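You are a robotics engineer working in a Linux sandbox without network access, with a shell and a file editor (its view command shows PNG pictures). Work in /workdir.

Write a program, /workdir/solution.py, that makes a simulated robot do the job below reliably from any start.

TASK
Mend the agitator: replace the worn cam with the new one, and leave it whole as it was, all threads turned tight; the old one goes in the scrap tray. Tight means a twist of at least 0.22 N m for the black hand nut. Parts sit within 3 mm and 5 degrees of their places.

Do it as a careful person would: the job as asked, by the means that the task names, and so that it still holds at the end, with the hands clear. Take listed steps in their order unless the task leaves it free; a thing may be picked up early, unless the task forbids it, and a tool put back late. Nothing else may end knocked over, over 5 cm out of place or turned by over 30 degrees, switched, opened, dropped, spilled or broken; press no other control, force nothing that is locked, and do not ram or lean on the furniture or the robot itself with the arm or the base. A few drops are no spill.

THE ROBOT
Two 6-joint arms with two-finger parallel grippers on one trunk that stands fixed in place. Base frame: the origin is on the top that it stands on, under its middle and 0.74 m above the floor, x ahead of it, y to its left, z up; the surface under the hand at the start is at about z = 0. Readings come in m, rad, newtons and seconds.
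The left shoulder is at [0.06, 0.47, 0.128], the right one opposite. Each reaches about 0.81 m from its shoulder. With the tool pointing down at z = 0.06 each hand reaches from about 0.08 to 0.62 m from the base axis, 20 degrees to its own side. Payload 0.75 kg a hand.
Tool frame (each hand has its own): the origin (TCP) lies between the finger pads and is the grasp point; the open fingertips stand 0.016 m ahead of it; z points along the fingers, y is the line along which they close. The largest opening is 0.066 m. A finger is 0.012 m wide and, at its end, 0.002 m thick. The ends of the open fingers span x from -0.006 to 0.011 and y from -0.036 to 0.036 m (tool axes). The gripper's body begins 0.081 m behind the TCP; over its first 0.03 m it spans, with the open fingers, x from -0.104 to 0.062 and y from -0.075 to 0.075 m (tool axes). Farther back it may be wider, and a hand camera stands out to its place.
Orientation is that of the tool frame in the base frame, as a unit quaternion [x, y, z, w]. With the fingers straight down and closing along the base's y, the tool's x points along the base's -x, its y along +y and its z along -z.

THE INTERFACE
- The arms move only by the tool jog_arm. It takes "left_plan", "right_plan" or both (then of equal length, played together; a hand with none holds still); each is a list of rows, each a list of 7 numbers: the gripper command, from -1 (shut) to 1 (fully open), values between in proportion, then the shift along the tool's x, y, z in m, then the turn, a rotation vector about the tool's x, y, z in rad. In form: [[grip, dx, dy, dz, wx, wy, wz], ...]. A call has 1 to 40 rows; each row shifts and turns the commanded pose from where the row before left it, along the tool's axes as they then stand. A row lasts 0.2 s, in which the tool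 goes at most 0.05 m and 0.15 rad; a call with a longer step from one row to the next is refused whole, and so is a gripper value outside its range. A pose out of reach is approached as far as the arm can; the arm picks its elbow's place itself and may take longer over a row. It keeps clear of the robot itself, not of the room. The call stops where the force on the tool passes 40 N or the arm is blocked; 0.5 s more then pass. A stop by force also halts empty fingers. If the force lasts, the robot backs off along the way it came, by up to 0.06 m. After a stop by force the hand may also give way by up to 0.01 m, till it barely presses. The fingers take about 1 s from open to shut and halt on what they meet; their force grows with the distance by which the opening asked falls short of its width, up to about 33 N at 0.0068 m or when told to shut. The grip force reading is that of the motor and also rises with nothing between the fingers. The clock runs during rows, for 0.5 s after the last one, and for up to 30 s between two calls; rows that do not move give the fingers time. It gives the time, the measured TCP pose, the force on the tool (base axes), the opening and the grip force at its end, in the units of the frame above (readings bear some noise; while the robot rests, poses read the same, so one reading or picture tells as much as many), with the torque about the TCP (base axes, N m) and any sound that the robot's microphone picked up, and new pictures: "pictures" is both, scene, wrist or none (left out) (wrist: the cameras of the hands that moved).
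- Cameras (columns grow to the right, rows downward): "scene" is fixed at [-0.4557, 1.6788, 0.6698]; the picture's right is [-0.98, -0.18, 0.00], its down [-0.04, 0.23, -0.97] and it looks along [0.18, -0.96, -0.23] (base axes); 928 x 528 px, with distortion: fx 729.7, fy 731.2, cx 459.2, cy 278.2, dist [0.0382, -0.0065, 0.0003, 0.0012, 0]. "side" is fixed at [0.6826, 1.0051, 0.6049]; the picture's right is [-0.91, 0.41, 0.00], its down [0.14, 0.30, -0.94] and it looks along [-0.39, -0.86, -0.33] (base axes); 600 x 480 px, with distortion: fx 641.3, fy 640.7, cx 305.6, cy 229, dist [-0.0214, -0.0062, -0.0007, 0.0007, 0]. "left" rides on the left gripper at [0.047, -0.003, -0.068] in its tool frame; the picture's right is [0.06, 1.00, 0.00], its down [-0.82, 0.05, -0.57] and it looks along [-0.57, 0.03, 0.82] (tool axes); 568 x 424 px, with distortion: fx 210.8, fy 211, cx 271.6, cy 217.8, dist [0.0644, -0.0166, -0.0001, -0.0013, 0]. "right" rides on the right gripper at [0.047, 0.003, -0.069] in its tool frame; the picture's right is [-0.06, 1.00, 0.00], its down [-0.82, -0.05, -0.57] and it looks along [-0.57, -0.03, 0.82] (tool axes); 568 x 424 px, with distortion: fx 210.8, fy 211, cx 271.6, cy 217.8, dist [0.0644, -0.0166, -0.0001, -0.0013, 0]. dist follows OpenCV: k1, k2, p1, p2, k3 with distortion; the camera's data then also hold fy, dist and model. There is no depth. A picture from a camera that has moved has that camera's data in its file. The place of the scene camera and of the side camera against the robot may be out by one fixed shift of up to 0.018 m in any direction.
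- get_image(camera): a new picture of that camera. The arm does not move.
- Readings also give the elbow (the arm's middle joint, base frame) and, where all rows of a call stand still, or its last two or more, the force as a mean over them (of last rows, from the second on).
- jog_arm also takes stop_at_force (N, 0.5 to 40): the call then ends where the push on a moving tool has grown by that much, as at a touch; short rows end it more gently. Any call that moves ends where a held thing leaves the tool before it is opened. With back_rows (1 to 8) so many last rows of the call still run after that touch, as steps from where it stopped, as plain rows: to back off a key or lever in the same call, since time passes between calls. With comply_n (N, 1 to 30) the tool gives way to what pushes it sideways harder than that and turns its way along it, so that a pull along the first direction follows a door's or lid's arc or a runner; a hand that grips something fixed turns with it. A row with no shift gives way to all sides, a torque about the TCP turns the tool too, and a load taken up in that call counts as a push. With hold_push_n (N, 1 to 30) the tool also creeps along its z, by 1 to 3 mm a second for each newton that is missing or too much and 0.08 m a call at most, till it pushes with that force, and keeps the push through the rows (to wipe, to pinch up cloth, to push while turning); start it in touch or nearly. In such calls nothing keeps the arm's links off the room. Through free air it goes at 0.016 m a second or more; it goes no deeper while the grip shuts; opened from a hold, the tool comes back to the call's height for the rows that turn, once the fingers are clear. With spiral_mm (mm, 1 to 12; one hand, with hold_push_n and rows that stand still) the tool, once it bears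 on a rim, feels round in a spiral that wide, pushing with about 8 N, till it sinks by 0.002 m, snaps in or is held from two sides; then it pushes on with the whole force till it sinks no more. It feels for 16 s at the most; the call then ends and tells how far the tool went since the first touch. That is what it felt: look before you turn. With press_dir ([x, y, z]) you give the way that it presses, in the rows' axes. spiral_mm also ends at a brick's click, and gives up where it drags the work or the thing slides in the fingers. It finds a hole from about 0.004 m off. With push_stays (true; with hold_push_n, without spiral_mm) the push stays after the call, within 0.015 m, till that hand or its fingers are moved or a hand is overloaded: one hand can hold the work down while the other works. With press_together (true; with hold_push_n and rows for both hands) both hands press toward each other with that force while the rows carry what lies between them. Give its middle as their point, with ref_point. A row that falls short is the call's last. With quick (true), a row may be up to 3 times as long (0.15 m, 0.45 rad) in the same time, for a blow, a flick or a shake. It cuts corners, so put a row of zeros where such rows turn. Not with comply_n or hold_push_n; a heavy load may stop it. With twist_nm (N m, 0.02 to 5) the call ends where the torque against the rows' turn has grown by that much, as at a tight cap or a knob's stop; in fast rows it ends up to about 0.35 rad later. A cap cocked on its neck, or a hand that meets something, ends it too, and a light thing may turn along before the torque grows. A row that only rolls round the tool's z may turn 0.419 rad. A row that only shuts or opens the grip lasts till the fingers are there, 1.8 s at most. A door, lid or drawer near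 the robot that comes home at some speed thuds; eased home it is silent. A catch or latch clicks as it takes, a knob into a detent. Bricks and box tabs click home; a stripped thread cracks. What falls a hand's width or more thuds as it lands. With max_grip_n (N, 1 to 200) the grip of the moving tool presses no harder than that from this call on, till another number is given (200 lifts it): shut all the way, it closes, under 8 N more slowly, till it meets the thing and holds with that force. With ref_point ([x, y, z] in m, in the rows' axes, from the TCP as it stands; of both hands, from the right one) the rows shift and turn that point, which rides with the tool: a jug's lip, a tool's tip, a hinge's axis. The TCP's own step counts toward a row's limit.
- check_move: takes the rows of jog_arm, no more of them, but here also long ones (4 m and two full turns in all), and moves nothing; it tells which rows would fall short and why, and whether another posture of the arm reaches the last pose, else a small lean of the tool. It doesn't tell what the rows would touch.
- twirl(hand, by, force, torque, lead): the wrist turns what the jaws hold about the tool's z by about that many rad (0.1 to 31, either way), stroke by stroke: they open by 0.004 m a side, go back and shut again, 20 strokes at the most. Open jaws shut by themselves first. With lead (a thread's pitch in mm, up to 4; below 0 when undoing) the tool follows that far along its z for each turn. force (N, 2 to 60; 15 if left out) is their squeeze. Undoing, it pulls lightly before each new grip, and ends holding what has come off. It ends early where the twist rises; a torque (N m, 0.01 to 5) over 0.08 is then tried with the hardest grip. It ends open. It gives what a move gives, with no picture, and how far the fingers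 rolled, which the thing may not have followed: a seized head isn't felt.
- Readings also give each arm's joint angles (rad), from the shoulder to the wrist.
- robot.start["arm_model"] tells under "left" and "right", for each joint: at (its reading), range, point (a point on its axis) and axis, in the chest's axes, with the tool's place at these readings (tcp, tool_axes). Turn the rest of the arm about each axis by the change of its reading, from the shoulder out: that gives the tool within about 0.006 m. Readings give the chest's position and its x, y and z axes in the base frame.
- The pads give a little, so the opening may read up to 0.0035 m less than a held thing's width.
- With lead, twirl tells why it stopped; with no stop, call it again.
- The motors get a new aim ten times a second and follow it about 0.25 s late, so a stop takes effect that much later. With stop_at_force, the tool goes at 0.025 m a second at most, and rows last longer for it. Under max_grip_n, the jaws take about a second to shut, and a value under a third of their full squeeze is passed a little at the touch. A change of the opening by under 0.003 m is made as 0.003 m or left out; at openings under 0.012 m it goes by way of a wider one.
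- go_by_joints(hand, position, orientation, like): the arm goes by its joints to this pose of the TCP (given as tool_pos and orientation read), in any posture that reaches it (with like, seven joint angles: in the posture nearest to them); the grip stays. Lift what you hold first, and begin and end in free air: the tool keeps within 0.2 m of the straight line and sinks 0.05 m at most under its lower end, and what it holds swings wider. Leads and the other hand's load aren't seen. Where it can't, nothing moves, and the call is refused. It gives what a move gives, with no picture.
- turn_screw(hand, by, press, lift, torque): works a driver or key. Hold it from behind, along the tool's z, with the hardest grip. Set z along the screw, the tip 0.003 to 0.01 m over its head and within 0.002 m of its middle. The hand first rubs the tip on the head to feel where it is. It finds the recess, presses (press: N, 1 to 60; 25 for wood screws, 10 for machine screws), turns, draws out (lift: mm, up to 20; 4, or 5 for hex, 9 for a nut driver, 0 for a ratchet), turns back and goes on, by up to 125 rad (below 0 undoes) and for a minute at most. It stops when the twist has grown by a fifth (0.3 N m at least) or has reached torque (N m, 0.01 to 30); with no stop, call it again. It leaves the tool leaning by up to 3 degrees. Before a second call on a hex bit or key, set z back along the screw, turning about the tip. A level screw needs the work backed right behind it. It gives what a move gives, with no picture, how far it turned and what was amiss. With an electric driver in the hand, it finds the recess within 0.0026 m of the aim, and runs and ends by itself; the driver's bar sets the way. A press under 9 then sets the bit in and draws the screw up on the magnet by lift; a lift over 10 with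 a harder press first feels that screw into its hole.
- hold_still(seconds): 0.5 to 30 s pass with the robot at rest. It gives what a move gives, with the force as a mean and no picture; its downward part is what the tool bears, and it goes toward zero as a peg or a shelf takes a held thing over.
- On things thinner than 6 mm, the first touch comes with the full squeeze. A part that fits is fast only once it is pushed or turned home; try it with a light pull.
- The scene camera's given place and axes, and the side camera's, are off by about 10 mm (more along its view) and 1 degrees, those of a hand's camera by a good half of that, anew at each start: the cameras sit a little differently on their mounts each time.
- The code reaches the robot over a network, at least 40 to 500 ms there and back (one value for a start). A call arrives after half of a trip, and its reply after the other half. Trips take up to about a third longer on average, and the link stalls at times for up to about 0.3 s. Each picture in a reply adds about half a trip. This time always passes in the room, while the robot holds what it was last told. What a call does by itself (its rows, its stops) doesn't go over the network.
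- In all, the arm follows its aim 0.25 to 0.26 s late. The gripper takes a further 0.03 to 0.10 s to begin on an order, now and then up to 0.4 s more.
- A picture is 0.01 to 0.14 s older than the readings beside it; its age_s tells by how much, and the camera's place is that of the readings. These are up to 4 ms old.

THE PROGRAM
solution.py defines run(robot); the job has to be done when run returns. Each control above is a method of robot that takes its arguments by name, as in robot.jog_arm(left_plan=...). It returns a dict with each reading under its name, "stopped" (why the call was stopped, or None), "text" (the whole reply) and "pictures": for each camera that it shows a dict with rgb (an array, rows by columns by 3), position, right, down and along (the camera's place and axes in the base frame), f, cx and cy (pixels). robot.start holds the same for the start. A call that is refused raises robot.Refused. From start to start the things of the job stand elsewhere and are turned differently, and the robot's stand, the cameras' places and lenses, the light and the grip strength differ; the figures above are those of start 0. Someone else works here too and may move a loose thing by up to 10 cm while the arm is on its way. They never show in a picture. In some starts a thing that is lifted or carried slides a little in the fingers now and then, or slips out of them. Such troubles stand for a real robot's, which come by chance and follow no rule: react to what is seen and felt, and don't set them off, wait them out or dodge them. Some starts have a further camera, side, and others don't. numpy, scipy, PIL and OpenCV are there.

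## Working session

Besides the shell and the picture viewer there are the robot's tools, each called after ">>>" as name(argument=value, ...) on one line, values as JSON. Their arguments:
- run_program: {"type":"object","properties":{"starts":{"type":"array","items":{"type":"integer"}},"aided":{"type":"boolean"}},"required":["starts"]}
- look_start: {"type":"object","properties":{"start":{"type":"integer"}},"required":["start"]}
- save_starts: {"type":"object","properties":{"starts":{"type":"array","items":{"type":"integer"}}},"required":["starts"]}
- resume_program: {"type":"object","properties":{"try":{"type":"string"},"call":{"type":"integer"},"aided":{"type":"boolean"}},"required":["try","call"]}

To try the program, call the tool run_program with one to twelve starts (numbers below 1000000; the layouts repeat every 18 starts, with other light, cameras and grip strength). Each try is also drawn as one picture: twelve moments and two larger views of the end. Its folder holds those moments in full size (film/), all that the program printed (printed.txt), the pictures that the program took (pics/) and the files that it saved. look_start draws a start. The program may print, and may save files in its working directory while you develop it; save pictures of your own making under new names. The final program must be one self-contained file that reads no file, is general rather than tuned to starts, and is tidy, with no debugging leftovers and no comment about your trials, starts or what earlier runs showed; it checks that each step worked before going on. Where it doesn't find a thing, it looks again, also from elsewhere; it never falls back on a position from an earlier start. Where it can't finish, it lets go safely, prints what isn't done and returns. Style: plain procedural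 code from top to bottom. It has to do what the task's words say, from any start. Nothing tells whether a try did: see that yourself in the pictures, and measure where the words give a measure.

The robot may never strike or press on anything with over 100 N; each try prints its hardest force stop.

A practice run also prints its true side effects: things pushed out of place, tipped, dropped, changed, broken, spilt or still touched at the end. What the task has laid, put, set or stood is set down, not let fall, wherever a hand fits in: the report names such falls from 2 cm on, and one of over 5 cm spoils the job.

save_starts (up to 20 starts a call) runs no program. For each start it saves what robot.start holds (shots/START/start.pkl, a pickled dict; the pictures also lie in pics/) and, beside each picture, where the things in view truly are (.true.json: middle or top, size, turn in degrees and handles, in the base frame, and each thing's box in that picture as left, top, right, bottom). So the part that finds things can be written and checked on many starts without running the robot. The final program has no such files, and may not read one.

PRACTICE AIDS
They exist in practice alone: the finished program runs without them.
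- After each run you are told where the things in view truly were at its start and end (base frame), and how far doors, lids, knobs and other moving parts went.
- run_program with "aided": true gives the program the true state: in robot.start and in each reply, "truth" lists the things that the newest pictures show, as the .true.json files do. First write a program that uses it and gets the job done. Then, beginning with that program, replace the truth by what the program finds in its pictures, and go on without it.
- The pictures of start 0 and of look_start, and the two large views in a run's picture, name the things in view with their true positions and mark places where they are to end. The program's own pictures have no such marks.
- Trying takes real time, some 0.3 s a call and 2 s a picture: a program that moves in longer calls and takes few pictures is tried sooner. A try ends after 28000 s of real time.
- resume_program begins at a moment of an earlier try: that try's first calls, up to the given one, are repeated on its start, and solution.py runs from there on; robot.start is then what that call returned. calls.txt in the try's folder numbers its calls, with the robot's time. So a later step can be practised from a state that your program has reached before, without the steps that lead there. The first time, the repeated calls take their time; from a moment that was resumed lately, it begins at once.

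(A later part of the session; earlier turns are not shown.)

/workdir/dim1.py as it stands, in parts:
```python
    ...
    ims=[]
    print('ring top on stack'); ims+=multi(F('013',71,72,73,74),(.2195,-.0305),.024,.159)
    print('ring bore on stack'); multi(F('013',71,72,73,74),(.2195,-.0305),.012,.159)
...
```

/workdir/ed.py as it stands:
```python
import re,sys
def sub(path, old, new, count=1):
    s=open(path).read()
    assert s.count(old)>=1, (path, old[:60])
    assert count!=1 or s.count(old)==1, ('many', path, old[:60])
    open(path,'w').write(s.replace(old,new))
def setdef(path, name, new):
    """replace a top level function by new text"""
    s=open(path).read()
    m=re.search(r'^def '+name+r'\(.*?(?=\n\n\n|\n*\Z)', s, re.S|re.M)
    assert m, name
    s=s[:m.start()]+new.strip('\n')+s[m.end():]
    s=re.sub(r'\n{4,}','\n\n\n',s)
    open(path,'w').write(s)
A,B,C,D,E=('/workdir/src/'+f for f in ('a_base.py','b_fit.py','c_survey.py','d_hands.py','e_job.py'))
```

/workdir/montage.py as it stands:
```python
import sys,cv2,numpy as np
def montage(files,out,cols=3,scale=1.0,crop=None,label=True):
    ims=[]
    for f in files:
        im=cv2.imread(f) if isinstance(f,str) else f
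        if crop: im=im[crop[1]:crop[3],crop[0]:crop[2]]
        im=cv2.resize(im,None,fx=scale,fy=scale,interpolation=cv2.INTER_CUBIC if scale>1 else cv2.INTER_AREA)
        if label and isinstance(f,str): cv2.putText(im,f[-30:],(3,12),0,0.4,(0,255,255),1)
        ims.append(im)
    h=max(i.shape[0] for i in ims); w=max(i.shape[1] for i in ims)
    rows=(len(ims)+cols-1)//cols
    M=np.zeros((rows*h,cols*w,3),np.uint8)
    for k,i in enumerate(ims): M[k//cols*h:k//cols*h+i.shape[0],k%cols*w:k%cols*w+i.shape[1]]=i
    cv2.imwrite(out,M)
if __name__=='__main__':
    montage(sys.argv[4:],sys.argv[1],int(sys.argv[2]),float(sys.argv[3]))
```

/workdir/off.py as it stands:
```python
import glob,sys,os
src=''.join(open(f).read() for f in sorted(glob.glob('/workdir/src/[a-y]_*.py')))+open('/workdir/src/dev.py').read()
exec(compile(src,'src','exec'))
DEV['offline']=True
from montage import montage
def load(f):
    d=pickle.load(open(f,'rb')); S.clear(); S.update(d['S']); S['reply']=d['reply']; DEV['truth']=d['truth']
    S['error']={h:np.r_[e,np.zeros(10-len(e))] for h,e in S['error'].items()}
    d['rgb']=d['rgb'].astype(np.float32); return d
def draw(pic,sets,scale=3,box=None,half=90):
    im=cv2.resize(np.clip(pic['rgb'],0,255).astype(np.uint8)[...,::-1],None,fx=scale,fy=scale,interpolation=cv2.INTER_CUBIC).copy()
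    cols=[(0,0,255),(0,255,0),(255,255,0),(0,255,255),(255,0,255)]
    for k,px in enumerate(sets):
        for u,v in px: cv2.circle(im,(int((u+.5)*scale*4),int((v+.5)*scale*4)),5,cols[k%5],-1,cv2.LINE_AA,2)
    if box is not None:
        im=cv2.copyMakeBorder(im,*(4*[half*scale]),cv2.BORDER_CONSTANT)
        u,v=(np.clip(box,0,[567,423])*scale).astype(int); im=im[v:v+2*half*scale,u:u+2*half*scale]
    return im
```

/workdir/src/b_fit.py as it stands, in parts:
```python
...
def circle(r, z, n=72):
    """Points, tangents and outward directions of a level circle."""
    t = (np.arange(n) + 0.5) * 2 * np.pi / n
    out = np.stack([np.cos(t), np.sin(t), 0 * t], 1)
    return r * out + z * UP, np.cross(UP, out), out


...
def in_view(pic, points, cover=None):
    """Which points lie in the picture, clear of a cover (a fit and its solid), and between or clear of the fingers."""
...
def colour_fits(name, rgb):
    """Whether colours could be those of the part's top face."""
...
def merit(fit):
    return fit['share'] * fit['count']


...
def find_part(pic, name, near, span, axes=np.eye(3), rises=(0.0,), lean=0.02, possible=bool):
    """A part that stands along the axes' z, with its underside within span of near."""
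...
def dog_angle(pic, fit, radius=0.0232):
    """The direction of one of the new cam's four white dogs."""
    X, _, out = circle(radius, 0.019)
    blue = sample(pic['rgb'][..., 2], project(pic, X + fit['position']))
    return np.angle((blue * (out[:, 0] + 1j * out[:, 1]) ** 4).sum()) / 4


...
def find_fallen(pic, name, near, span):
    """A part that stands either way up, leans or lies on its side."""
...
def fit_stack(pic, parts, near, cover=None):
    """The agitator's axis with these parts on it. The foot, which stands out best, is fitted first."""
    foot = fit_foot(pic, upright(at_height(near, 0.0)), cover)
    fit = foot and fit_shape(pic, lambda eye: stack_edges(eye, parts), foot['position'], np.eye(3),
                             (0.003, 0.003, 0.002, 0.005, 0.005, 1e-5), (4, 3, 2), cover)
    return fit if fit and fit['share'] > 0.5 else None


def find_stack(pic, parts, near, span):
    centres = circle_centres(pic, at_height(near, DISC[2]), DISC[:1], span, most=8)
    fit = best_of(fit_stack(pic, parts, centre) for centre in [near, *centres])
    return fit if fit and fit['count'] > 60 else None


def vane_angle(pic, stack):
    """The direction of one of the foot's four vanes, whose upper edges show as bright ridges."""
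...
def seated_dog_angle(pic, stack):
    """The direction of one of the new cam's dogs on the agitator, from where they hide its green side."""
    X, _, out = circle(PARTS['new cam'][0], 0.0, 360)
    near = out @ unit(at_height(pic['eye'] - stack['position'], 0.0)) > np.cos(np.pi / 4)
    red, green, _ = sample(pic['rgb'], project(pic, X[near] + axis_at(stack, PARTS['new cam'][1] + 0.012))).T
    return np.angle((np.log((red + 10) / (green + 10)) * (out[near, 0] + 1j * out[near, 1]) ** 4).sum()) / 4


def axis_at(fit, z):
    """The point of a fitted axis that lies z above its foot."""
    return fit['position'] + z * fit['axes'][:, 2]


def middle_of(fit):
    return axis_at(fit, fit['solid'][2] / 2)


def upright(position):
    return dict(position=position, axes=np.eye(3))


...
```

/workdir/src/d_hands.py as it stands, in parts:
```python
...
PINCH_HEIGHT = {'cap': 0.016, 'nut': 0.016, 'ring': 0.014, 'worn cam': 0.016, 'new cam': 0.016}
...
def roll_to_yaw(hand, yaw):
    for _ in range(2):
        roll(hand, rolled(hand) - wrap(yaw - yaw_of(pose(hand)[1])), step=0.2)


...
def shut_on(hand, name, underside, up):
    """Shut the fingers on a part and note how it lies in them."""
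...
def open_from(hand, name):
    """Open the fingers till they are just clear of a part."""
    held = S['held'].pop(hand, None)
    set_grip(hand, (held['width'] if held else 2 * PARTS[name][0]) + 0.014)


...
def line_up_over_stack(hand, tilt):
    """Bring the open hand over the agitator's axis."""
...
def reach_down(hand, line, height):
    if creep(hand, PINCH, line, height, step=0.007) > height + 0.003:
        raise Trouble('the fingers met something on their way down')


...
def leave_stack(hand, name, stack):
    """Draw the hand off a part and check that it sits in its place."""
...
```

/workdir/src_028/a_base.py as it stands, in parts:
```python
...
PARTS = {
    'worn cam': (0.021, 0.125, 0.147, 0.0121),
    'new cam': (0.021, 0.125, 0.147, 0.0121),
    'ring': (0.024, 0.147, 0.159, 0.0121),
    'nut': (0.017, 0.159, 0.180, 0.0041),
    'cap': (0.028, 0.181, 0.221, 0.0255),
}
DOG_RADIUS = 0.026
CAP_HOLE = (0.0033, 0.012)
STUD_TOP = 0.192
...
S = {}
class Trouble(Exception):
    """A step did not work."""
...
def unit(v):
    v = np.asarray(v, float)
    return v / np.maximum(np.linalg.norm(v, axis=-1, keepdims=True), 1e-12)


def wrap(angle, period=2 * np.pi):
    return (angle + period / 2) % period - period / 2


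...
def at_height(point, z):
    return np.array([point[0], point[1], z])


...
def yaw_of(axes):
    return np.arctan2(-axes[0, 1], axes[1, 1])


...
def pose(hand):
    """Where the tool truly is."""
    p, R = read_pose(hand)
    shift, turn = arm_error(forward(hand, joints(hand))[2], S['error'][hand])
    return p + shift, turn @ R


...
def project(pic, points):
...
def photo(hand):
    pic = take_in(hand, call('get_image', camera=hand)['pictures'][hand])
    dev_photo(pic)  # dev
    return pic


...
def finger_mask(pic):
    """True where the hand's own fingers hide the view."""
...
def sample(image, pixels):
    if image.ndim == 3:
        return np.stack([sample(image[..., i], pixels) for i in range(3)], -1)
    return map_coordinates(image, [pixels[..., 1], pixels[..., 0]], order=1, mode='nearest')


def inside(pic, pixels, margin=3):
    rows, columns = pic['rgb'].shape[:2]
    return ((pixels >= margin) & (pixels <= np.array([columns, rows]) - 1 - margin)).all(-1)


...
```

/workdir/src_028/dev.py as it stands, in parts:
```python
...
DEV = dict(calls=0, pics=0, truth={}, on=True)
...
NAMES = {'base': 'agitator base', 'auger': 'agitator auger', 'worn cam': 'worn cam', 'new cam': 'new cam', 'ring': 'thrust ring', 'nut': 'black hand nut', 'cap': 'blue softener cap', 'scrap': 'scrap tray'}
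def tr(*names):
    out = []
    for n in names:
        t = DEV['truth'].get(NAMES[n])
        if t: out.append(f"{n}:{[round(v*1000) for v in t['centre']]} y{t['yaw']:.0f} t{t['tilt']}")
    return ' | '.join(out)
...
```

View /workdir/v/a.png

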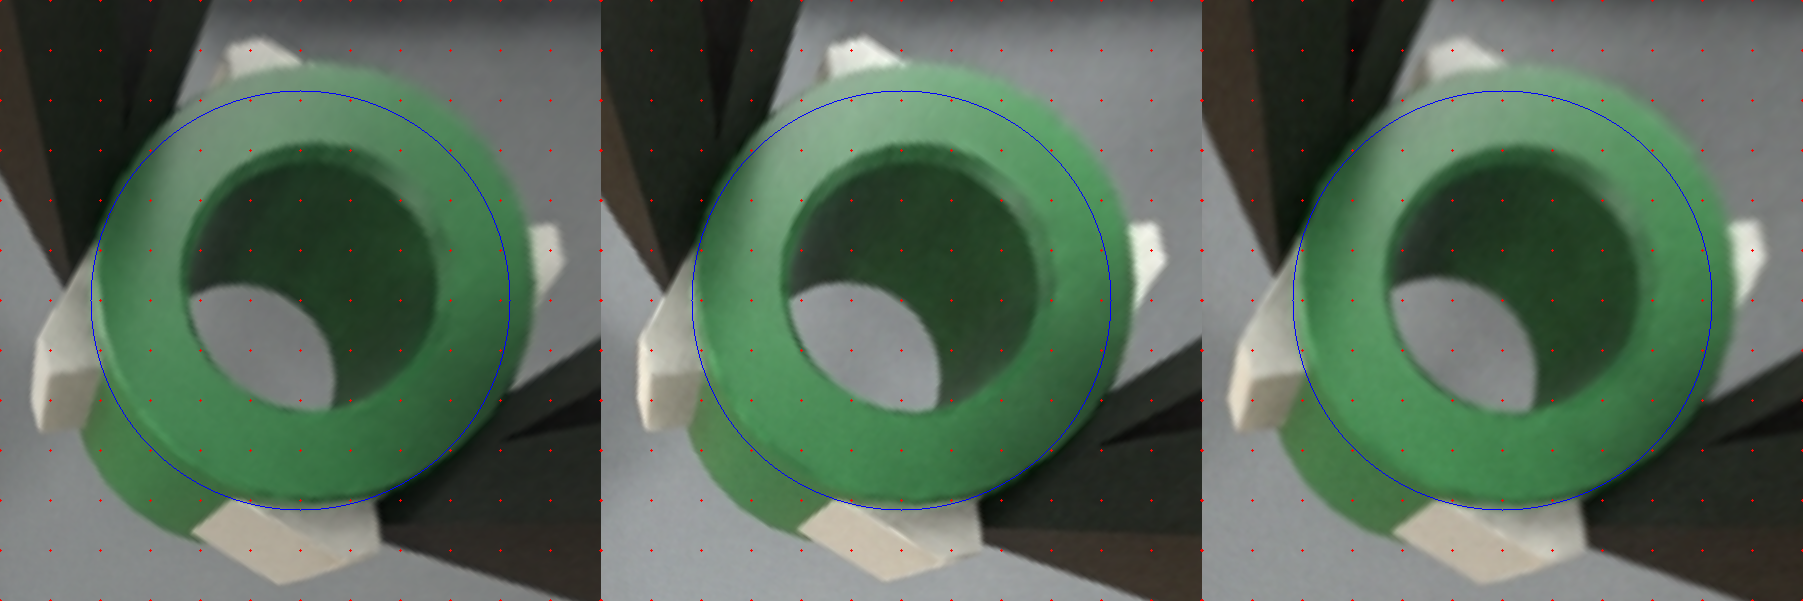

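```bash
cd /workdir && cat > t30.py <<'EOF'
exec(open('off.py').read())
note=lambda *a: None
dev_fit=lambda *a: None
idx=pickle.load(open('index.pkl','rb'))
DOG_SHAPE = (np.radians([-16.6, -2.3, 8.8, 16.7, 20.1]), [0.021, 0.0233, 0.0267, 0.0261, 0.021])
def new_angle(pic, fit, z=0.01):
    eye = pic['eye'] - fit['position']
    X, _, out = circle(PARTS['new cam'][0], z, 360)
    X = X[out @ unit(at_height(eye, 0.0)) > 0.6]
    red, green, _ = sample(pic['rgb'], project(pic, X + fit['position'])).T
    sight = (X + np.linspace(0.0005, 0.019-z, 4)[:, None, None] * (eye - X) / (eye[2] - z)) @ [1, 1j, 0]
    angles = np.radians(np.arange(0, 90, 0.5))
    behind = [(np.abs(sight) < np.interp(wrap(np.angle(sight) - angle, np.pi / 2), *DOG_SHAPE)).any(0) for angle in angles]
    return angles[np.argmax(np.corrcoef((red + 10) / (green + 10), behind)[0, 1:])]
rows=[]
for f,d in sorted(idx.items()):
    if d['on']==['new cam'] and not d['held'] and f[5:8]>=(sys.argv+['023'])[1]:
        pic=load(f); h=pic['hand']; c=axis_at(S['stack'][h],.09)
        if S['held'] or not (inside(pic,project(pic,c),40) and np.linalg.norm((pic['eye']-c)[:2])<.16): continue
        st=fit_stack(pic,['new cam'],S['stack'][h]['position'])
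        if not st: continue
        cam=find_part(pic,'new cam',axis_at(st,.125),.006,st['axes'])
        if not cam: print('no cam',f); continue
        t=DEV['truth']; by,cy=np.radians([t['agitator base']['yaw'],t['new cam']['yaw']])
        e=lambda a: np.degrees(wrap(a-cy,np.pi/2))
        rows.append((np.linalg.norm((pic['eye']-c)[:2])*1e3,np.degrees(wrap(vane_angle(pic,st)-by-np.pi/4,np.pi/2)),e(seated_dog_angle(pic,st)),e(new_angle(pic,upright(axis_at(st,.125)))),e(new_angle(pic,cam)),e(new_angle(pic,cam,.007))))
e=np.array(rows)
for a,b in ((0,42),(42,50),(50,60),(60,70),(70,80),(80,100),(100,120),(120,160)):
    k=(e[:,0]>=a)&(e[:,0]<b)
    if k.any():
        r=e[k,2:]-e[k,1:2]; print(a,b,k.sum(),'mean',r.mean(0),'sd',r.std(0),'max',np.abs(r).max(0))
EOF
OMP_NUM_THREADS=1 python3 t30.py; cat /tmp/bash_jobs.1000/5e78bb9522eb/stdout | tail -25
```

```text
0 42 21 mean [-2.02 -3.81 -4.55 -4.4 ] sd [2.74 2.52 3.24 3.  ] max [8.33 8.   9.5  9.5 ]
42 50 50 mean [ 0.73 -1.7  -1.68 -1.56] sd [3.16 1.68 1.84 1.83] max [9.01 5.5  5.5  5.  ]
50 60 50 mean [-0.37 -2.   -1.96 -1.89] sd [1.5  1.31 1.14 1.14] max [3.59 4.5  4.5  3.5 ]
60 70 63 mean [ 0.33 -1.8  -1.87 -1.75] sd [1.91 1.41 1.21 1.24] max [8.06 4.5  3.5  3.5 ]
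70 80 33 mean [ 0.08 -1.83 -2.09 -1.92] sd [1.73 1.48 1.38 1.54] max [4.21 4.5  4.5  4.5 ]
80 100 12 mean [ 0.15 -2.75 -2.67 -2.38] sd [1.74 1.48 1.21 1.57] max [4.15 4.5  4.   4.5 ]
100 120 1 mean [ 0.04 -3.   -4.   -4.  ] sd [0. 0. 0. 0.] max [0.04 3.   4.   4.  ]
new cam 166 fail 0 rms [0.12 0.07 0.16 0.45 0.2 ] share [0.53 0.58 0.64] count [71. 78. 84.]
new cam 166 fail 0 rms [0.13 0.07 0.16 0.49 0.23] share [0.53 0.58 0.64] count [71. 78. 85.]
```

```bash
cd /workdir && awk -F'[][ ]' '$2>=434 && $2<=545' runs/028_start95/dbg.txt | grep -v -E "head pan|settle" | cut -c1-190 | awk '!/creep/ || (NR%2==0)' | head -80
```

```text
[434 653s]    vane 10.385
[434 653s] align 3.667 new cam:[179, -102, 136] y-84 t0 | base:[178, -101, 96] y-80 t0 | auger:[179, -101, 90] y-80 t0
[438 658s]      creep 207.5 [ 1.46 -0.21] lag 0.0 [-1.51  0.7 ] Fz 2.300
[440 660s]      creep 193.2 [0.25 0.33] lag 0.0 [-1.04  0.54] Fz 1.200
[442 662s]      creep 179.7 [0.18 0.76] lag 0.0 [-1.19  0.58] Fz 1.800
[444 664s]      creep 166.5 [ 0.33 -0.47] lag 0.0 [-0.99  0.94] Fz 0.900
[446 666s]      creep 153.6 [ 0.92 -0.45] lag 0.0 [-1.    0.93] Fz 0.900
[448 668s]      creep 141.7 [1.09 0.45] lag 0.0 [-1.01  0.92] Fz 1.400
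[449 670s] shut right [ 178.22 -100.12  151.83] z [0.17 1.48] yaw 51.018 F [-1.6, 0.5, 2.1] Tz -0.030 w 40.300 22.400 new cam:[179, -102, 136] y-85 t0 | base:[178, -102, 96] y-80 t0
[453 674s]      creep 143.3 [-3.36  0.96] lag 8.3 [0.04 0.24] Fz -1.700
[455 676s]      creep 164.3 [-0.37  0.43] lag 0.0 [-0.21  0.25] Fz -3.000
[457 678s]      creep 189.5 [-0.8  -0.45] lag 0.0 [-0.47  0.51] Fz -2.700
[459 680s]      creep 210.7 [-0.31 -0.03] lag 0.0 [-0.92  0.4 ] Fz -3.400
[463 683s] seated new cam [ 0.54 -0.5  -0.9 ] [-0.22 -0.74] 0.631 new cam:[179, -102, 136] y-81 t0 | base:[178, -102, 96] y-80 t0
[470 693s] stack right (array([175.99, -99.76,   0.78]), array([-0.02, -0.14]), np.float64(0.66), 205) base:[178, -102, 96] y-80 t0
[471 693s]    vane 9.048
[471 693s] align 6.788 new cam:[179, -102, 136] y-81 t0 | base:[178, -102, 96] y-80 t0 | auger:[179, -101, 90] y-80 t0
[474 698s]      creep 201.2 [1.08 0.54] lag 0.0 [ 0.97 -0.56] Fz 1.000
[476 700s]      creep 190.1 [0.51 0.23] lag 0.0 [ 1.12 -0.11] Fz 2.000
[478 702s]      creep 176.8 [-0.34 -0.03] lag 0.0 [1.03 0.35] Fz 0.800
[480 704s]      creep 164.8 [-0.01  0.47] lag 0.0 [0.68 0.56] Fz 2.100
[482 706s]      creep 150.8 [-0.18  0.76] lag 0.0 [0.67 0.55] Fz 1.500
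[484 708s]      creep 140.6 [-0.39 -0.08] lag 0.0 [0.87 0.65] Fz 1.500
[485 710s] shut right [ 175.72 -101.21  149.81] z [-1.1  -0.22] yaw 47.631 F [-0.1, -1.4, 1.6] Tz 0.030 w 39.300 21.900 new cam:[179, -100, 136] y-94 t0 | base:[179, -101, 96] y-80 t0
[489 714s]      creep 143.4 [-2.64  0.76] lag 7.2 [2.12 0.34] Fz -2.300
[491 716s]      creep 164.7 [-0.54 -0.4 ] lag 0.0 [1.76 0.54] Fz -3.100
[493 718s]      creep 188.3 [ 0.21 -0.57] lag 0.0 [1.56 0.44] Fz -1.700
[495 720s]      creep 212.0 [-0.85 -0.34] lag 0.0 [1.57 0.45] Fz -2.700
[499 723s] seated new cam [ 0.59  1.42 -0.74] [-0.01 -0.25] 0.708 new cam:[179, -100, 136] y-87 t0 | base:[179, -101, 96] y-80 t0
[506 733s] stack right (array([176.89, -98.88,   1.27]), array([-0.08, -0.11]), np.float64(0.77), 243) base:[179, -101, 96] y-80 t0
[507 733s]    vane 6.060
[507 733s] align 7.343 new cam:[179, -100, 136] y-87 t0 | base:[179, -101, 96] y-80 t0 | auger:[179, -101, 90] y-81 t0
[510 737s]      creep 200.3 [1.29 0.94] lag 0.0 [ 1.08 -0.7 ] Fz 1.700
[512 739s]      creep 189.6 [-0.46 -0.67] lag 0.0 [ 1.41 -0.05] Fz 2.300
[514 741s]      creep 175.9 [-0.08  1.84] lag 0.0 [ 1.25 -0.26] Fz 1.400
[516 743s]      creep 165.0 [ 0.08 -0.31] lag 0.0 [0.76 0.51] Fz 2.200
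[518 745s]      creep 150.2 [-0.42  0.02] lag 0.0 [0.6  0.56] Fz 1.400
[520 747s]      creep 141.6 [1.52 0.06] lag 0.0 [0.74 0.51] Fz 1.600
[521 749s] shut right [177.41 -98.71 151.03] z [-1.06 -0.32] yaw 47.270 F [0.1, 0.1, 0.9] Tz -0.030 w 40.300 22.900 new cam:[179, -100, 136] y-88 t0 | base:[179, -100, 96] y-80 t0
[525 754s]      creep 143.3 [-4.67  1.57] lag 8.4 [2.33 0.27] Fz -2.500
[527 756s]      creep 163.8 [0.02 0.02] lag 0.0 [1.4  0.56] Fz -2.500
[529 758s]      creep 189.0 [-0.76 -0.19] lag 0.0 [1.25 0.61] Fz -3.200
[531 760s]      creep 210.8 [-0.33  0.02] lag 0.0 [1.1  0.66] Fz -3.700
[535 763s] seated new cam [-0.42  0.65 -0.91] [-0.14 -0.68] 0.746 new cam:[179, -100, 136] y-81 t0 | base:[179, -100, 96] y-80 t0
[536 767s] ===== mount right ring
```

```bash
cd /workdir && python3 - <<'EOF'
exec(open('/workdir/ed.py').read())
sub(A,"DOG_RADIUS = 0.026\n","")
sub(A,"""CAP_HOLE = (0.0033, 0.012)""","""# A dog of the new cam: how far it reaches out, by the angle from its middle.
DOG_SHAPE = (np.radians([-18.5, -4.2, 6.9, 14.8, 18.2]), [0.021, 0.0233, 0.0267, 0.0261, 0.021])
DOG_RADIUS = 0.026
DOG_TOP = 0.019
CAP_HOLE = (0.0033, 0.012)""")
sub(B,"circle(radius, 0.019)","circle(radius, DOG_TOP)")
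setdef(B,'seated_dog_angle','''
def seated_dog_angle(pic, fit, z=0.01):
    """The direction of one of the new cam's dogs on the agitator, from where they hide its green side."""
    eye = pic['eye'] - fit['position']
    X, _, out = circle(PARTS['new cam'][0], z, 360)
    X = X[out @ unit(at_height(eye, 0.0)) > 0.6]
    red, green, _ = sample(pic['rgb'], project(pic, X + fit['position'])).T
    sight = (X + np.linspace(0.0005, DOG_TOP - z, 4)[:, None, None] * (eye - X) / (eye[2] - z)) @ [1, 1j, 0]
    angles = np.radians(np.arange(0, 90, 0.5))
    behind = [(np.abs(sight) < np.interp(wrap(np.angle(sight) - angle, np.pi / 2), *DOG_SHAPE)).any(0)
              for angle in angles]
    return angles[np.argmax(np.corrcoef((red + 10) / (green + 10), behind)[0, 1:])]
''')
setdef(E,'align','''
def see_dogs(hand, name):
    """Where the seated cam's dogs point, and the turn that brings them midway between the vanes."""
    stack, pic = look_at_stack(hand), photo(hand)
    fit = find_part(pic, name, axis_at(stack, PARTS[name][1]), 0.006, stack['axes'])
    if fit is None:
        raise Trouble(f'the {name} is not seen in its place')
    dogs = seated_dog_angle(pic, fit)
    return dogs, wrap(vane_angle(pic, stack) + np.pi / 4 - dogs, np.pi / 2)


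def align(hand, name):
    """Turn the seated cam till its dogs stand midway between the vanes, as the worn ones did."""
    dogs, amiss = see_dogs(hand, name)
    for tries in range(5):
        note('align', np.degrees(amiss), tr(name, 'base', 'auger'))  # dev
        if abs(amiss) < np.radians(1.8 + 0.4 * tries):
            break
        stack = line_up_over_stack(hand, 0.0)
        yaw = yaw_of(pose(hand)[1])
        roll_to_yaw(hand, yaw + wrap(dogs + np.pi / 4 + amiss / 2 - yaw, np.pi / 2) - amiss / 2)
        reach_down(hand, stack, PARTS[name][1] + PINCH_HEIGHT[name])
        shut_on(hand, name, axis_at(stack, PARTS[name][1]), stack['axes'][:, 2])
        roll_to_yaw(hand, yaw_of(pose(hand)[1]) + amiss)
        open_from(hand, name)
        leave_stack(hand, name, stack)
        dogs, amiss = see_dogs(hand, name)
    if abs(amiss) > np.radians(4):
        print(f'The {name} sits in its place, but may not be turned as the worn one was.')
''')
EOF
cat > t31.py <<'EOF'
exec(open('off.py').read())
note=lambda *a: None
dev_fit=lambda *a: None
idx=pickle.load(open('index.pkl','rb'))
rows=[]
for f,d in sorted(idx.items()):
    if d['on']==['new cam'] and not d['held'] and f[5:8]>=(sys.argv+['023'])[1]:
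        pic=load(f); h=pic['hand']; c=axis_at(S['stack'][h],.09)
        if S['held'] or abs(pic['tool'][0][2]-.243)>.012 or not (inside(pic,project(pic,c),40) and .058<np.linalg.norm((pic['eye']-c)[:2])<.16): continue
        st=find_stack(pic,['new cam'],S['stack'][h]['position'],.03)
        if not st: print('no stack',f); continue
        look_at_stack=lambda h: st; photo=lambda h: pic
        dogs,amiss=see_dogs(h,'new cam')
        t=DEV['truth']; by,cy=np.radians([t['agitator base']['yaw'],t['new cam']['yaw']])
        rows.append(np.degrees(wrap(amiss-(by-cy),np.pi/2)))
e=np.array(rows); print(len(e),e.mean(),e.std(),np.abs(e).max())
EOF
OMP_NUM_THREADS=1 python3 t31.py; cat /tmp/bash_jobs.1000/5e78bb9522eb/stdout | tail -n +3 | cut -c1-250
```

```text
98 0.11224489795918377 1.2768156584798263 2.9999999999999916
```

```bash
cat /tmp/bash_jobs.1000/5e78bb9522eb/stdout | tail -n +3 | cut -c1-230; tail -4 /tmp/bash_jobs.1000/5e78bb9522eb/stderr
```

```text
new cam 166 fail 0 rms [0.12 0.09 0.16 0.47 0.25] share [0.53 0.58 0.64] count [71.  78.  84.5]
worn cam 70 fail 0 rms [0.09 0.08 0.1  0.35 0.3 ] share [0.6  0.63 0.69] count [79. 82. 92.]
ring 153 fail 0 rms [0.17 0.07 0.24 0.61 0.43] share [0.58 0.63 0.73] count [73. 80. 92.]
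nut 160 fail 0 rms [0.19 0.04 0.53 1.06 0.41] share [0.6  0.66 0.74] count [71. 78. 89.]
cap 153 fail 3 rms [0.29 0.11 0.14 0.53 0.24] share [0.6  0.66 0.79] count [65.   71.45 85.  ]
026_start19/p059.pkl nut [ -1.3  25.4   1.    0.8 102. ] [-1.2 25.5 -1.3  0.8 96. ] [-0.5 28.2 -5.   0.7 89. ] [-0.5 28.2 -5.   0.7 87. ]
028_start88/p070.pkl nut [-1.8 24.8 -0.5  0.7 89. ] [-1.1 26.3 -3.4  0.8 96. ] [-0.1 28.9 -7.6  0.7 90. ] [-0.1 29.  -7.7  0.7 90. ]
028_start93/p087.pkl cap [nan nan nan nan nan] [nan nan nan nan nan] [nan nan nan nan nan]

real	12m26.484s
user	23m27.212s
sys	0m2.575s
```

```bash
cd /workdir && cat > t32.py <<'EOF'
import sys
exec(open('off.py').read().replace('/workdir/src/','/workdir/'+sys.argv[1]+'/'))
import collections
note=lambda *a: None
dev_fit=lambda *a: None
idx=pickle.load(open('index.pkl','rb'))
rng=np.random.default_rng(0); T=collections.Counter(); bad=[]
for f in [f for f in sorted(idx) if f[5:8] in ('024','028') and not idx[f]['held'] and idx[f]['calls']>24]:
    pic=load(f); h=pic['hand']; t=DEV['truth']
    if h not in S['stack'] or 'agitator base' not in t: continue
    st=S['stack'][h]; base=np.array(t['agitator base']['centre'])
    if np.linalg.norm((pic['eye']-st['position'])[:2])<.11:
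        on=[n for n in ('worn cam','new cam','ring','nut','cap') if NAMES[n] in t and t[NAMES[n]]['centre'][2]>.12 and np.linalg.norm((t[NAMES[n]]['centre']-base)[:2])<.01]
        fit=find_stack(pic,on,st['position'],.03); T['stack',bool(fit)]+=1
        if fit:
            for n in on[-1:]+[['worn cam','new cam'],['ring'],['nut'],['cap'],[]][len(on)]:
                r=bool(find_part(pic,n,axis_at(fit,PARTS[n][1]),.012,fit['axes'],(0,.008))); T['on stack',n in on,r]+=1
                if r!=(n in on): bad.append((f[5:],n,n in on))
    else:
        for n in PARTS:
            if NAMES[n] not in t: continue
            c=np.array(t[NAMES[n]]['centre']); near=at_height(pic['tool'][0],0)
            should=c[2]<.035 and np.linalg.norm((c-near)[:2])<.13 and in_view(pic,c+circle(.03,0,8)[0]).all()
            fallen=f[5:8]=='024' or rng.random()<.15
            fit=(find_fallen if fallen else find_part)(pic,n,near,.16)
            ok=fit and np.linalg.norm((middle_of(fit)-c)[:2])<.02
            if fit and not ok: T['false',n,fallen]+=1
            if should: T['table',n,bool(ok)]+=1
for k in sorted(T,key=str): print(k,T[k],end='; ')
print('\n',bad)
EOF
export OMP_NUM_THREADS=1 OPENBLAS_NUM_THREADS=1; (timeout 1500 python3 t32.py src_028 > o1.txt 2>&1 &  timeout 1500 python3 t32.py src > o2.txt 2>&1; wait); cat o1.txt o2.txt
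```

```text
Still running in the background as job /tmp/bash_jobs.1000/443d7041379e (pid 3826).
```

```bash
cd /workdir; cat o1.txt o2.txt | cut -c1-2500
```

```text
('false', 'new cam', True) 12; ('false', 'nut', False) 3; ('false', 'nut', True) 132; ('false', 'ring', False) 4; ('false', 'ring', True) 120; ('false', 'worn cam', False) 7; ('false', 'worn cam', True) 191; ('on stack', False, False) 412; ('on stack', True, False) 2; ('on stack', True, True) 421; ('stack', False) 7; ('stack', True) 458; ('table', 'cap', False) 3; ('table', 'cap', True) 209; ('table', 'new cam', False) 7; ('table', 'new cam', True) 72; ('table', 'nut', False) 1; ('table', 'nut', True) 146; ('table', 'ring', True) 106; ('table', 'worn cam', False) 6; ('table', 'worn cam', True) 45; 
 [('024_start49/p030.pkl', 'ring', True), ('024_start49/p049.pkl', 'ring', True)]
('false', 'new cam', True) 11; ('false', 'nut', False) 3; ('false', 'nut', True) 132; ('false', 'ring', False) 4; ('false', 'ring', True) 120; ('false', 'worn cam', False) 7; ('false', 'worn cam', True) 191; ('on stack', False, False) 412; ('on stack', True, False) 2; ('on stack', True, True) 421; ('stack', False) 7; ('stack', True) 458; ('table', 'cap', False) 3; ('table', 'cap', True) 209; ('table', 'new cam', False) 5; ('table', 'new cam', True) 74; ('table', 'nut', False) 1; ('table', 'nut', True) 146; ('table', 'ring', True) 106; ('table', 'worn cam', False) 6; ('table', 'worn cam', True) 45; 
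 [('024_start49/p030.pkl', 'ring', True), ('024_start49/p049.pkl', 'ring', True)]
```

```bash
cd /workdir && cat > t33.py <<'EOF'
exec(open('off.py').read())
import multiprocessing as mp
note=lambda *a: None
dev_fit=lambda *a: None
idx=pickle.load(open('index.pkl','rb'))
def one(a):
    k,f=a
    pic=load(f); h=pic['hand']; t=DEV['truth']; out=[]
    if h not in S['stack'] or 'agitator base' not in t or pic['tool'][0][2]<.2: return out
    for n in PARTS:
        if NAMES[n] not in t: continue
        c=np.array(t[NAMES[n]]['centre']); near=at_height(pic['tool'][0],0)
        should=c[2]<.045 and np.linalg.norm((c-near)[:2])<.15 and in_view(pic,c+circle(.03,0,8)[0]).all()
        tilt=t[NAMES[n]]['tilt']
        if not (should and 10<tilt<170) and k%14: continue
        fit=find_fallen(pic,n,near,.16)
        out.append((f,n,bool(should),tilt,fit and dict(fit,ok=np.linalg.norm((middle_of(fit)-c)[:2])<.022)))
    return out
fs=[f for f in sorted(idx) if not idx[f]['held'] and idx[f]['calls']>24]
with mp.Pool(2) as P: R=sum(P.map(one,list(enumerate(fs)),chunksize=20),[])
pickle.dump(R,open('fallen.pkl','wb'))
EOF
cat > t34.py <<'EOF'
exec(open('off.py').read())
R=pickle.load(open('fallen.pkl','rb'))
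for n in PARTS:
    print(n,'searches',sum(r[1]==n for r in R),'missed',[(r[0][5:],r[3]) for r in R if r[1]==n and r[2] and not (r[4] and r[4]['ok'])])
    for ok in (True,False):
        for lying in (True,False):
            a=np.array([(r[4]['share'],r[4]['count'],middle_of(r[4])[2]*1e3) for r in R if r[1]==n and r[4] and r[4]['ok']==ok and (abs(r[4]['axes'][2,2])<.7)==lying])
            if len(a): print('   ','true ' if ok else 'false','lying' if lying else 'stand',len(a),*[np.percentile(a[:,j],[0,10,50,90,100]) for j in range(3)])
EOF
export OMP_NUM_THREADS=1 OPENBLAS_NUM_THREADS=1; time python3 t33.py; python3 t34.py
```

```text
worn cam searches 171 missed [('024_start41/p048.pkl', 70), ('024_start41/p053.pkl', 70), ('024_start41/p054.pkl', 70), ('024_start41/p055.pkl', 70), ('024_start41/p057.pkl', 70), ('024_start41/p058.pkl', 70), ('024_start47/p055.pkl', 90), ('024_start47/p057.pkl', 90)]
    true  lying 10 [0.63 0.64 0.75 0.85 0.88] [ 45.   48.6  58.5  96.9 123. ] [18.69 19.01 19.87 21.01 21.09]
    true  stand 14 [0.46 0.66 0.83 0.89 0.91] [ 64.   85.3 111.  123.1 126. ] [ 7.11  7.62 11.79 13.88 14.33]
    false lying 117 [0.46 0.55 0.69 0.81 0.86] [30.  41.6 52.  62.4 77. ] [18.29 19.8  21.17 22.55 24.03]
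    false stand 5 [0.46 0.47 0.5  0.53 0.54] [63.  64.6 69.  73.6 74. ] [ 7.36  8.55 11.71 15.54 16.56]
new cam searches 158 missed []
    true  lying 10 [0.48 0.48 0.64 0.76 0.89] [45.  48.6 60.5 69.7 76. ] [18.42 18.99 19.58 20.84 22.17]
    true  stand 9 [0.79 0.8  0.82 0.84 0.84] [108.  108.  113.  115.2 116. ] [ 7.11  7.17 10.03 11.81 11.98]
    false lying 3 [0.46 0.46 0.47 0.55 0.57] [32.  32.6 35.  40.6 42. ] [19.21 19.46 20.45 20.47 20.48]
    false stand 2 [0.82 0.82 0.82 0.82 0.82] [ 96.   97.6 104.  110.4 112. ] [6.61 6.72 7.17 7.62 7.73]
ring searches 154 missed []
    true  lying 4 [0.5  0.58 0.79 0.94 1.  ] [ 35.   40.7  60.   95.4 108. ] [22.18 22.34 22.9  23.25 23.33]
    true  stand 21 [0.79 0.8  0.86 0.91 1.  ] [ 88. 106. 113. 117. 128.] [-0.33  0.97  2.4   3.33  5.74]
    false lying 95 [0.46 0.57 0.71 0.8  0.98] [31.  39.4 50.  56.  79. ] [21.49 22.5  23.62 24.35 25.16]
    false stand 19 [0.48 0.49 0.57 0.66 0.7 ] [64.  65.6 76.  88.  92. ] [-4.73  0.2   7.44 15.36 19.73]
nut searches 174 missed [('024_start42/p029.pkl', 90), ('024_start47/p033.pkl', 17), ('024_start47/p037.pkl', 17), ('024_start47/p051.pkl', 17)]
    true  lying 14 [0.62 0.74 0.84 0.89 0.9 ] [ 61.   62.5 100.5 113.  114. ] [14.07 14.36 15.32 15.93 16.26]
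    true  stand 47 [0.45 0.63 0.9  0.93 0.94] [ 57.   75.4 113.  116.4 119. ] [ 5.01  6.7   9.53 11.95 14.65]
    false lying 72 [0.46 0.47 0.58 0.73 0.91] [33.  39.  55.  67.9 89. ] [13.8  15.44 17.29 19.05 20.11]
    false stand 10 [0.45 0.46 0.49 0.54 0.55] [54.  54.9 61.5 65.4 69. ] [ 6.43  7.44  9.17  9.9  10.17]
cap searches 185 missed []
    true  lying 47 [0.55 0.64 0.92 0.99 1.  ] [44.  54.4 79.  86.4 88. ] [23.67 24.11 26.68 29.66 31.66]
    true  stand 47 [0.68 0.87 0.95 0.99 1.  ] [ 73.  88. 102. 107. 108.] [17.25 17.63 18.59 20.4  22.58]
    false lying 4 [0.48 0.49 0.52 0.57 0.6 ] [42.  42.3 44.5 46.  46. ] [25.55 26.17 27.89 28.31 28.38]
real	4m59.085s
user	9m36.494s
sys	0m7.392s
```

```bash
cd /workdir && cat > t35.py <<'EOF'
exec(open('off.py').read())
R=pickle.load(open('fallen.pkl','rb')); ims=[]
def tile(r):
    pic=load(r[0]); fit=r[4]; X=fit['edges'][0]@fit['axes'].T+fit['position']
    im=draw(pic,[project(pic,X[::2])],scale=3,box=project(pic,middle_of(fit)),half=32).copy()
    cv2.putText(im,'%s %s %.2f %d'%(r[1],'T' if fit['ok'] else 'F',fit['share'],fit['count']),(2,12),0,.45,(0,255,255),1); return im
for n in ('worn cam','ring','nut'):
    F=sorted([r for r in R if r[1]==n and r[4] and not r[4]['ok']],key=lambda r:-merit(r[4]))
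    T=sorted([r for r in R if r[1]==n and r[4] and r[4]['ok'] and abs(r[4]['axes'][2,2])<.7],key=lambda r:merit(r[4]))
    ims+=[tile(r) for r in F[:60:5]+T[:4]]
montage(ims,'v/a.png',8,1)
EOF
python3 t35.py
```

```text
(no output)
```

View /workdir/v/a.png

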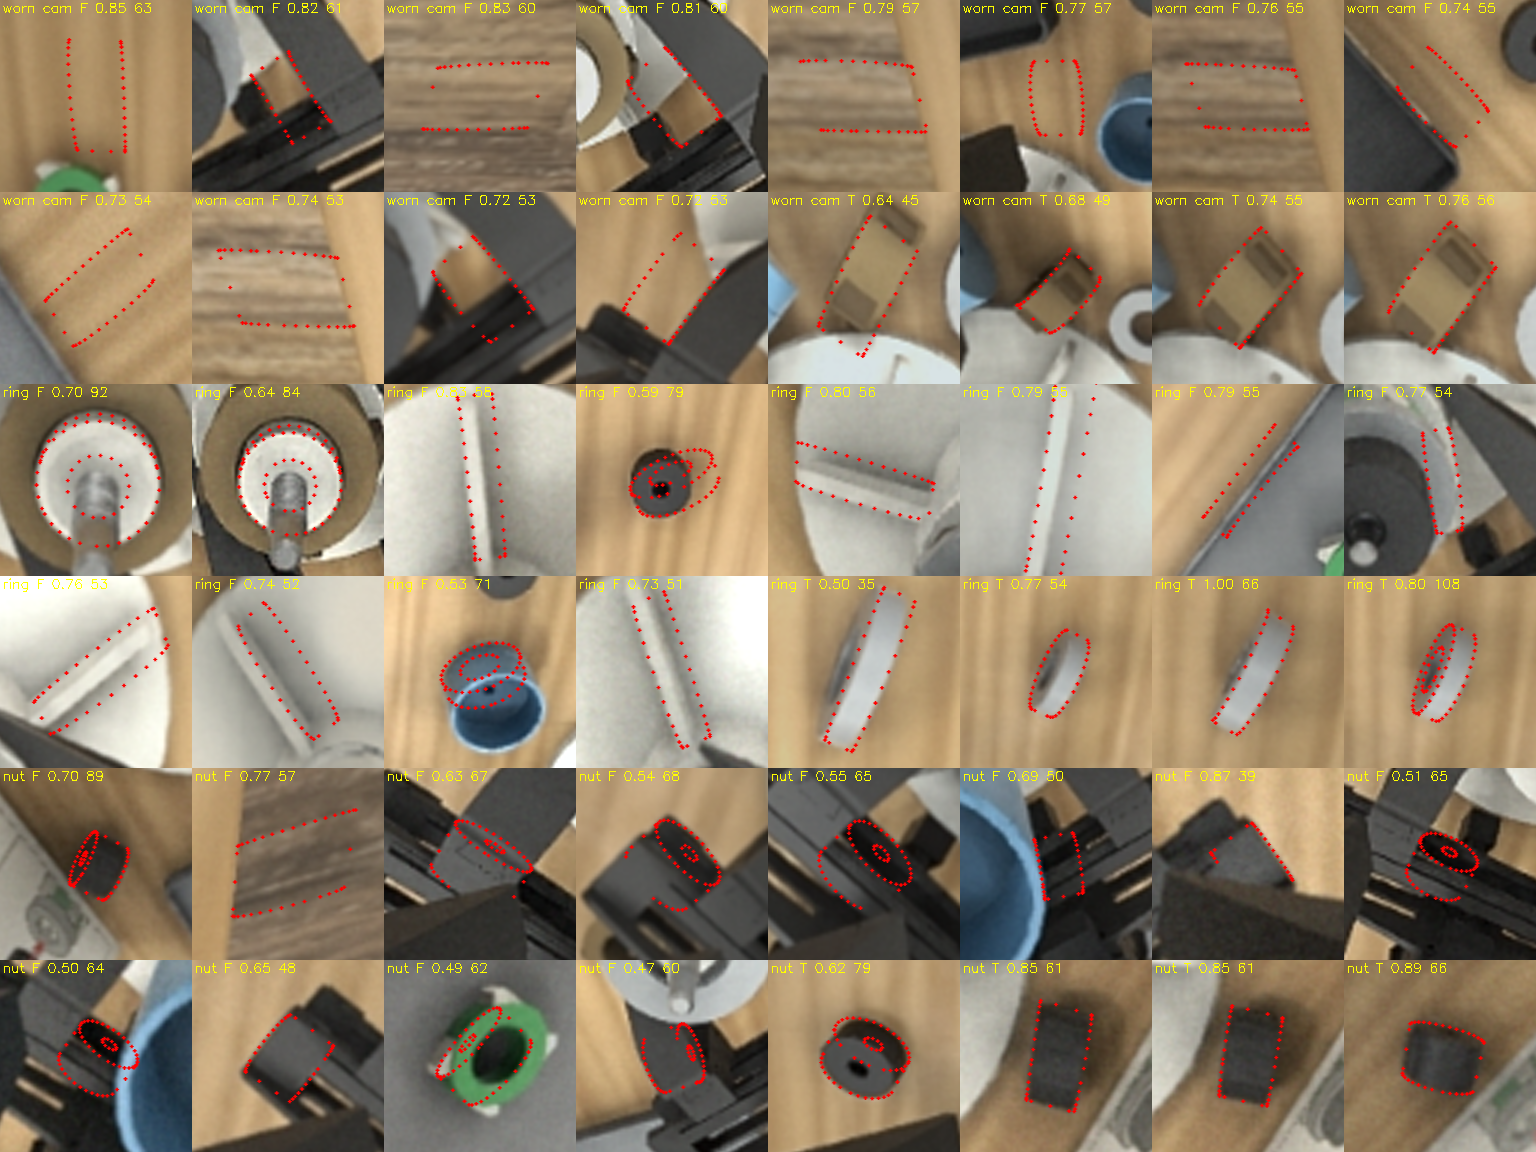

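```bash
cd /workdir && cat > t36.py <<'EOF'
exec(open('off.py').read())
R=pickle.load(open('fallen.pkl','rb'))
def feats(pic,n,fit):
    r,_,top,_=fit['solid']
    body=np.zeros(pic['rgb'].shape[:2],np.uint8)
    X=np.vstack([circle(r,z,24)[0] for z in (0,top)])@fit['axes'].T+fit['position']
    cv2.fillConvexPoly(body,cv2.convexHull(project(pic,X).round().astype(np.int32)),1)
    depth=cv2.distanceTransform(body,cv2.DIST_L2,3)-cv2.distanceTransform(1-body,cv2.DIST_L2,3)
    free=~finger_mask(pic)
    logs=np.log(cv2.blur(pic['rgb'],(3,3))+10)
    ins,out=logs[free&(depth>2)],logs[free&(depth<-2)&(depth>-5)]
    m=np.median(ins,0)
    do,di=np.linalg.norm(out-m,axis=1),np.linalg.norm(ins-m,axis=1)
    cf=colour_fits(n,cv2.blur(pic['rgb'],(3,3)))
    return [np.percentile(do,25),np.median(do),np.percentile(di,75),cf[free&(depth>2)].mean(),cf[free&(depth<-2)&(depth>-5)].mean(),*(np.exp(m)-10)/100]
F={}
for r in R:
    if r[4]: F.setdefault((r[1],bool(r[4]['ok'])),[]).append(feats(load(r[0]),r[1],r[4])+[r[4]['share']])
pickle.dump(F,open('feats.pkl','wb'))
for k in sorted(F):
    a=np.array(F[k]); print(k,len(a))
    for q in (0,10,50,90,100): print('    ',q,np.percentile(a,q,axis=0))
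EOF
python3 t36.py
```

```text
('cap', False) 4
     0 [0.15 0.39 0.4  0.66 0.26 0.57 0.83 0.99 0.48]
     10 [0.16 0.42 0.42 0.74 0.37 0.59 0.83 1.01 0.49]
     50 [0.2  0.48 0.63 0.96 0.64 0.64 0.88 1.09 0.52]
     90 [0.23 0.81 0.88 1.   0.64 0.94 1.14 1.29 0.57]
     100 [0.23 0.95 0.91 1.   0.64 1.06 1.24 1.35 0.6 ]
('cap', True) 94
     0 [0.48 0.63 0.11 0.8  0.   0.42 0.57 0.68 0.55]
     10 [0.59 0.7  0.18 0.84 0.   0.54 0.74 0.88 0.71]
     50 [0.72 0.83 0.54 0.92 0.   0.81 1.   1.17 0.94]
     90 [0.92 1.16 0.65 1.   0.   1.29 1.77 2.08 0.99]
     100 [1.11 1.6  0.76 1.   0.11 1.56 2.1  2.29 1.  ]
('new cam', False) 5
     0 [0.41 0.51 0.35 0.75 0.   0.66 1.14 0.7  0.46]
     10 [0.44 0.54 0.42 0.76 0.   0.66 1.18 0.72 0.46]
     50 [0.56 0.9  0.54 0.77 0.2  0.7  1.26 0.81 0.57]
     90 [0.58 0.95 0.97 0.86 0.29 0.9  1.56 1.   0.82]
     100 [0.58 0.95 0.99 0.88 0.32 0.95 1.57 1.04 0.82]
('new cam', True) 19
     0 [0.25 0.34 0.75 0.48 0.   0.68 1.11 0.74 0.48]
     10 [0.33 0.4  0.86 0.56 0.   0.77 1.25 0.79 0.49]
     50 [0.39 0.49 1.02 0.75 0.   0.93 1.52 1.03 0.79]
     90 [0.55 0.73 1.24 0.91 0.   1.19 1.66 1.22 0.84]
     100 [0.59 0.76 1.31 0.92 0.04 1.37 1.82 1.31 0.89]
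('nut', False) 82
     0 [0.06 0.13 0.03 0.34 0.   0.3  0.27 0.22 0.45]
     10 [0.1  0.25 0.06 0.51 0.1  0.4  0.39 0.37 0.47]
     50 [0.36 0.81 0.33 0.97 0.42 0.72 0.73 0.67 0.55]
     90 [0.78 1.34 1.04 1.   0.74 1.12 1.06 0.99 0.73]
     100 [1.31 1.73 1.6  1.   1.   1.34 1.34 1.27 0.91]
('nut', True) 61
     0 [0.37 0.62 0.1  0.49 0.   0.47 0.46 0.44 0.45]
     10 [0.57 0.78 0.16 0.84 0.   0.54 0.53 0.51 0.66]
     50 [0.85 0.98 0.32 0.91 0.   0.68 0.66 0.63 0.87]
     90 [1.02 1.22 0.7  0.97 0.08 0.75 0.75 0.72 0.92]
     100 [1.17 1.46 1.57 0.99 0.28 0.86 0.84 0.83 0.94]
('ring', False) 114
     0 [0.03 0.06 0.06 0.4  0.   0.61 0.61 0.61 0.46]
     10 [0.07 0.14 0.14 0.59 0.06 0.86 0.95 0.79 0.53]
     50 [0.19 0.31 0.3  1.   0.87 1.62 1.65 1.55 0.7 ]
     90 [0.89 1.05 0.5  1.   1.   2.   1.99 1.88 0.8 ]
     100 [1.17 1.41 0.75 1.   1.   2.3  2.3  2.2  0.98]
('ring', True) 25
     0 [0.29 0.3  0.17 0.74 0.   1.41 1.38 1.32 0.5 ]
     10 [0.38 0.45 0.51 0.75 0.   1.46 1.48 1.44 0.79]
     50 [0.5  0.59 0.75 0.77 0.   1.68 1.7  1.68 0.84]
     90 [0.55 0.62 0.86 0.84 0.   1.9  1.92 1.89 0.92]
     100 [0.57 0.77 0.9  0.98 0.85 1.94 1.97 1.93 1.  ]
('worn cam', False) 122
     0 [0.04 0.08 0.03 0.34 0.   0.61 0.6  0.54 0.46]
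     10 [0.07 0.14 0.09 0.56 0.18 1.18 0.98 0.73 0.54]
     50 [0.12 0.25 0.16 0.91 0.58 1.62 1.36 0.99 0.69]
     90 [0.43 1.   1.2  1.   1.   1.84 1.55 1.15 0.81]
     100 [0.87 1.73 2.36 1.   1.   1.92 1.61 1.28 0.86]
('worn cam', True) 24
     0 [0.12 0.21 0.33 0.88 0.   0.85 0.72 0.53 0.46]
     10 [0.14 0.28 0.36 0.92 0.   0.89 0.77 0.56 0.63]
     50 [0.29 0.49 0.72 1.   0.68 1.17 1.02 0.76 0.81]
     90 [0.52 0.66 1.22 1.   0.91 1.37 1.2  0.89 0.88]
     100 [0.71 0.9  1.42 1.   0.97 1.54 1.35 0.99 0.91]
```

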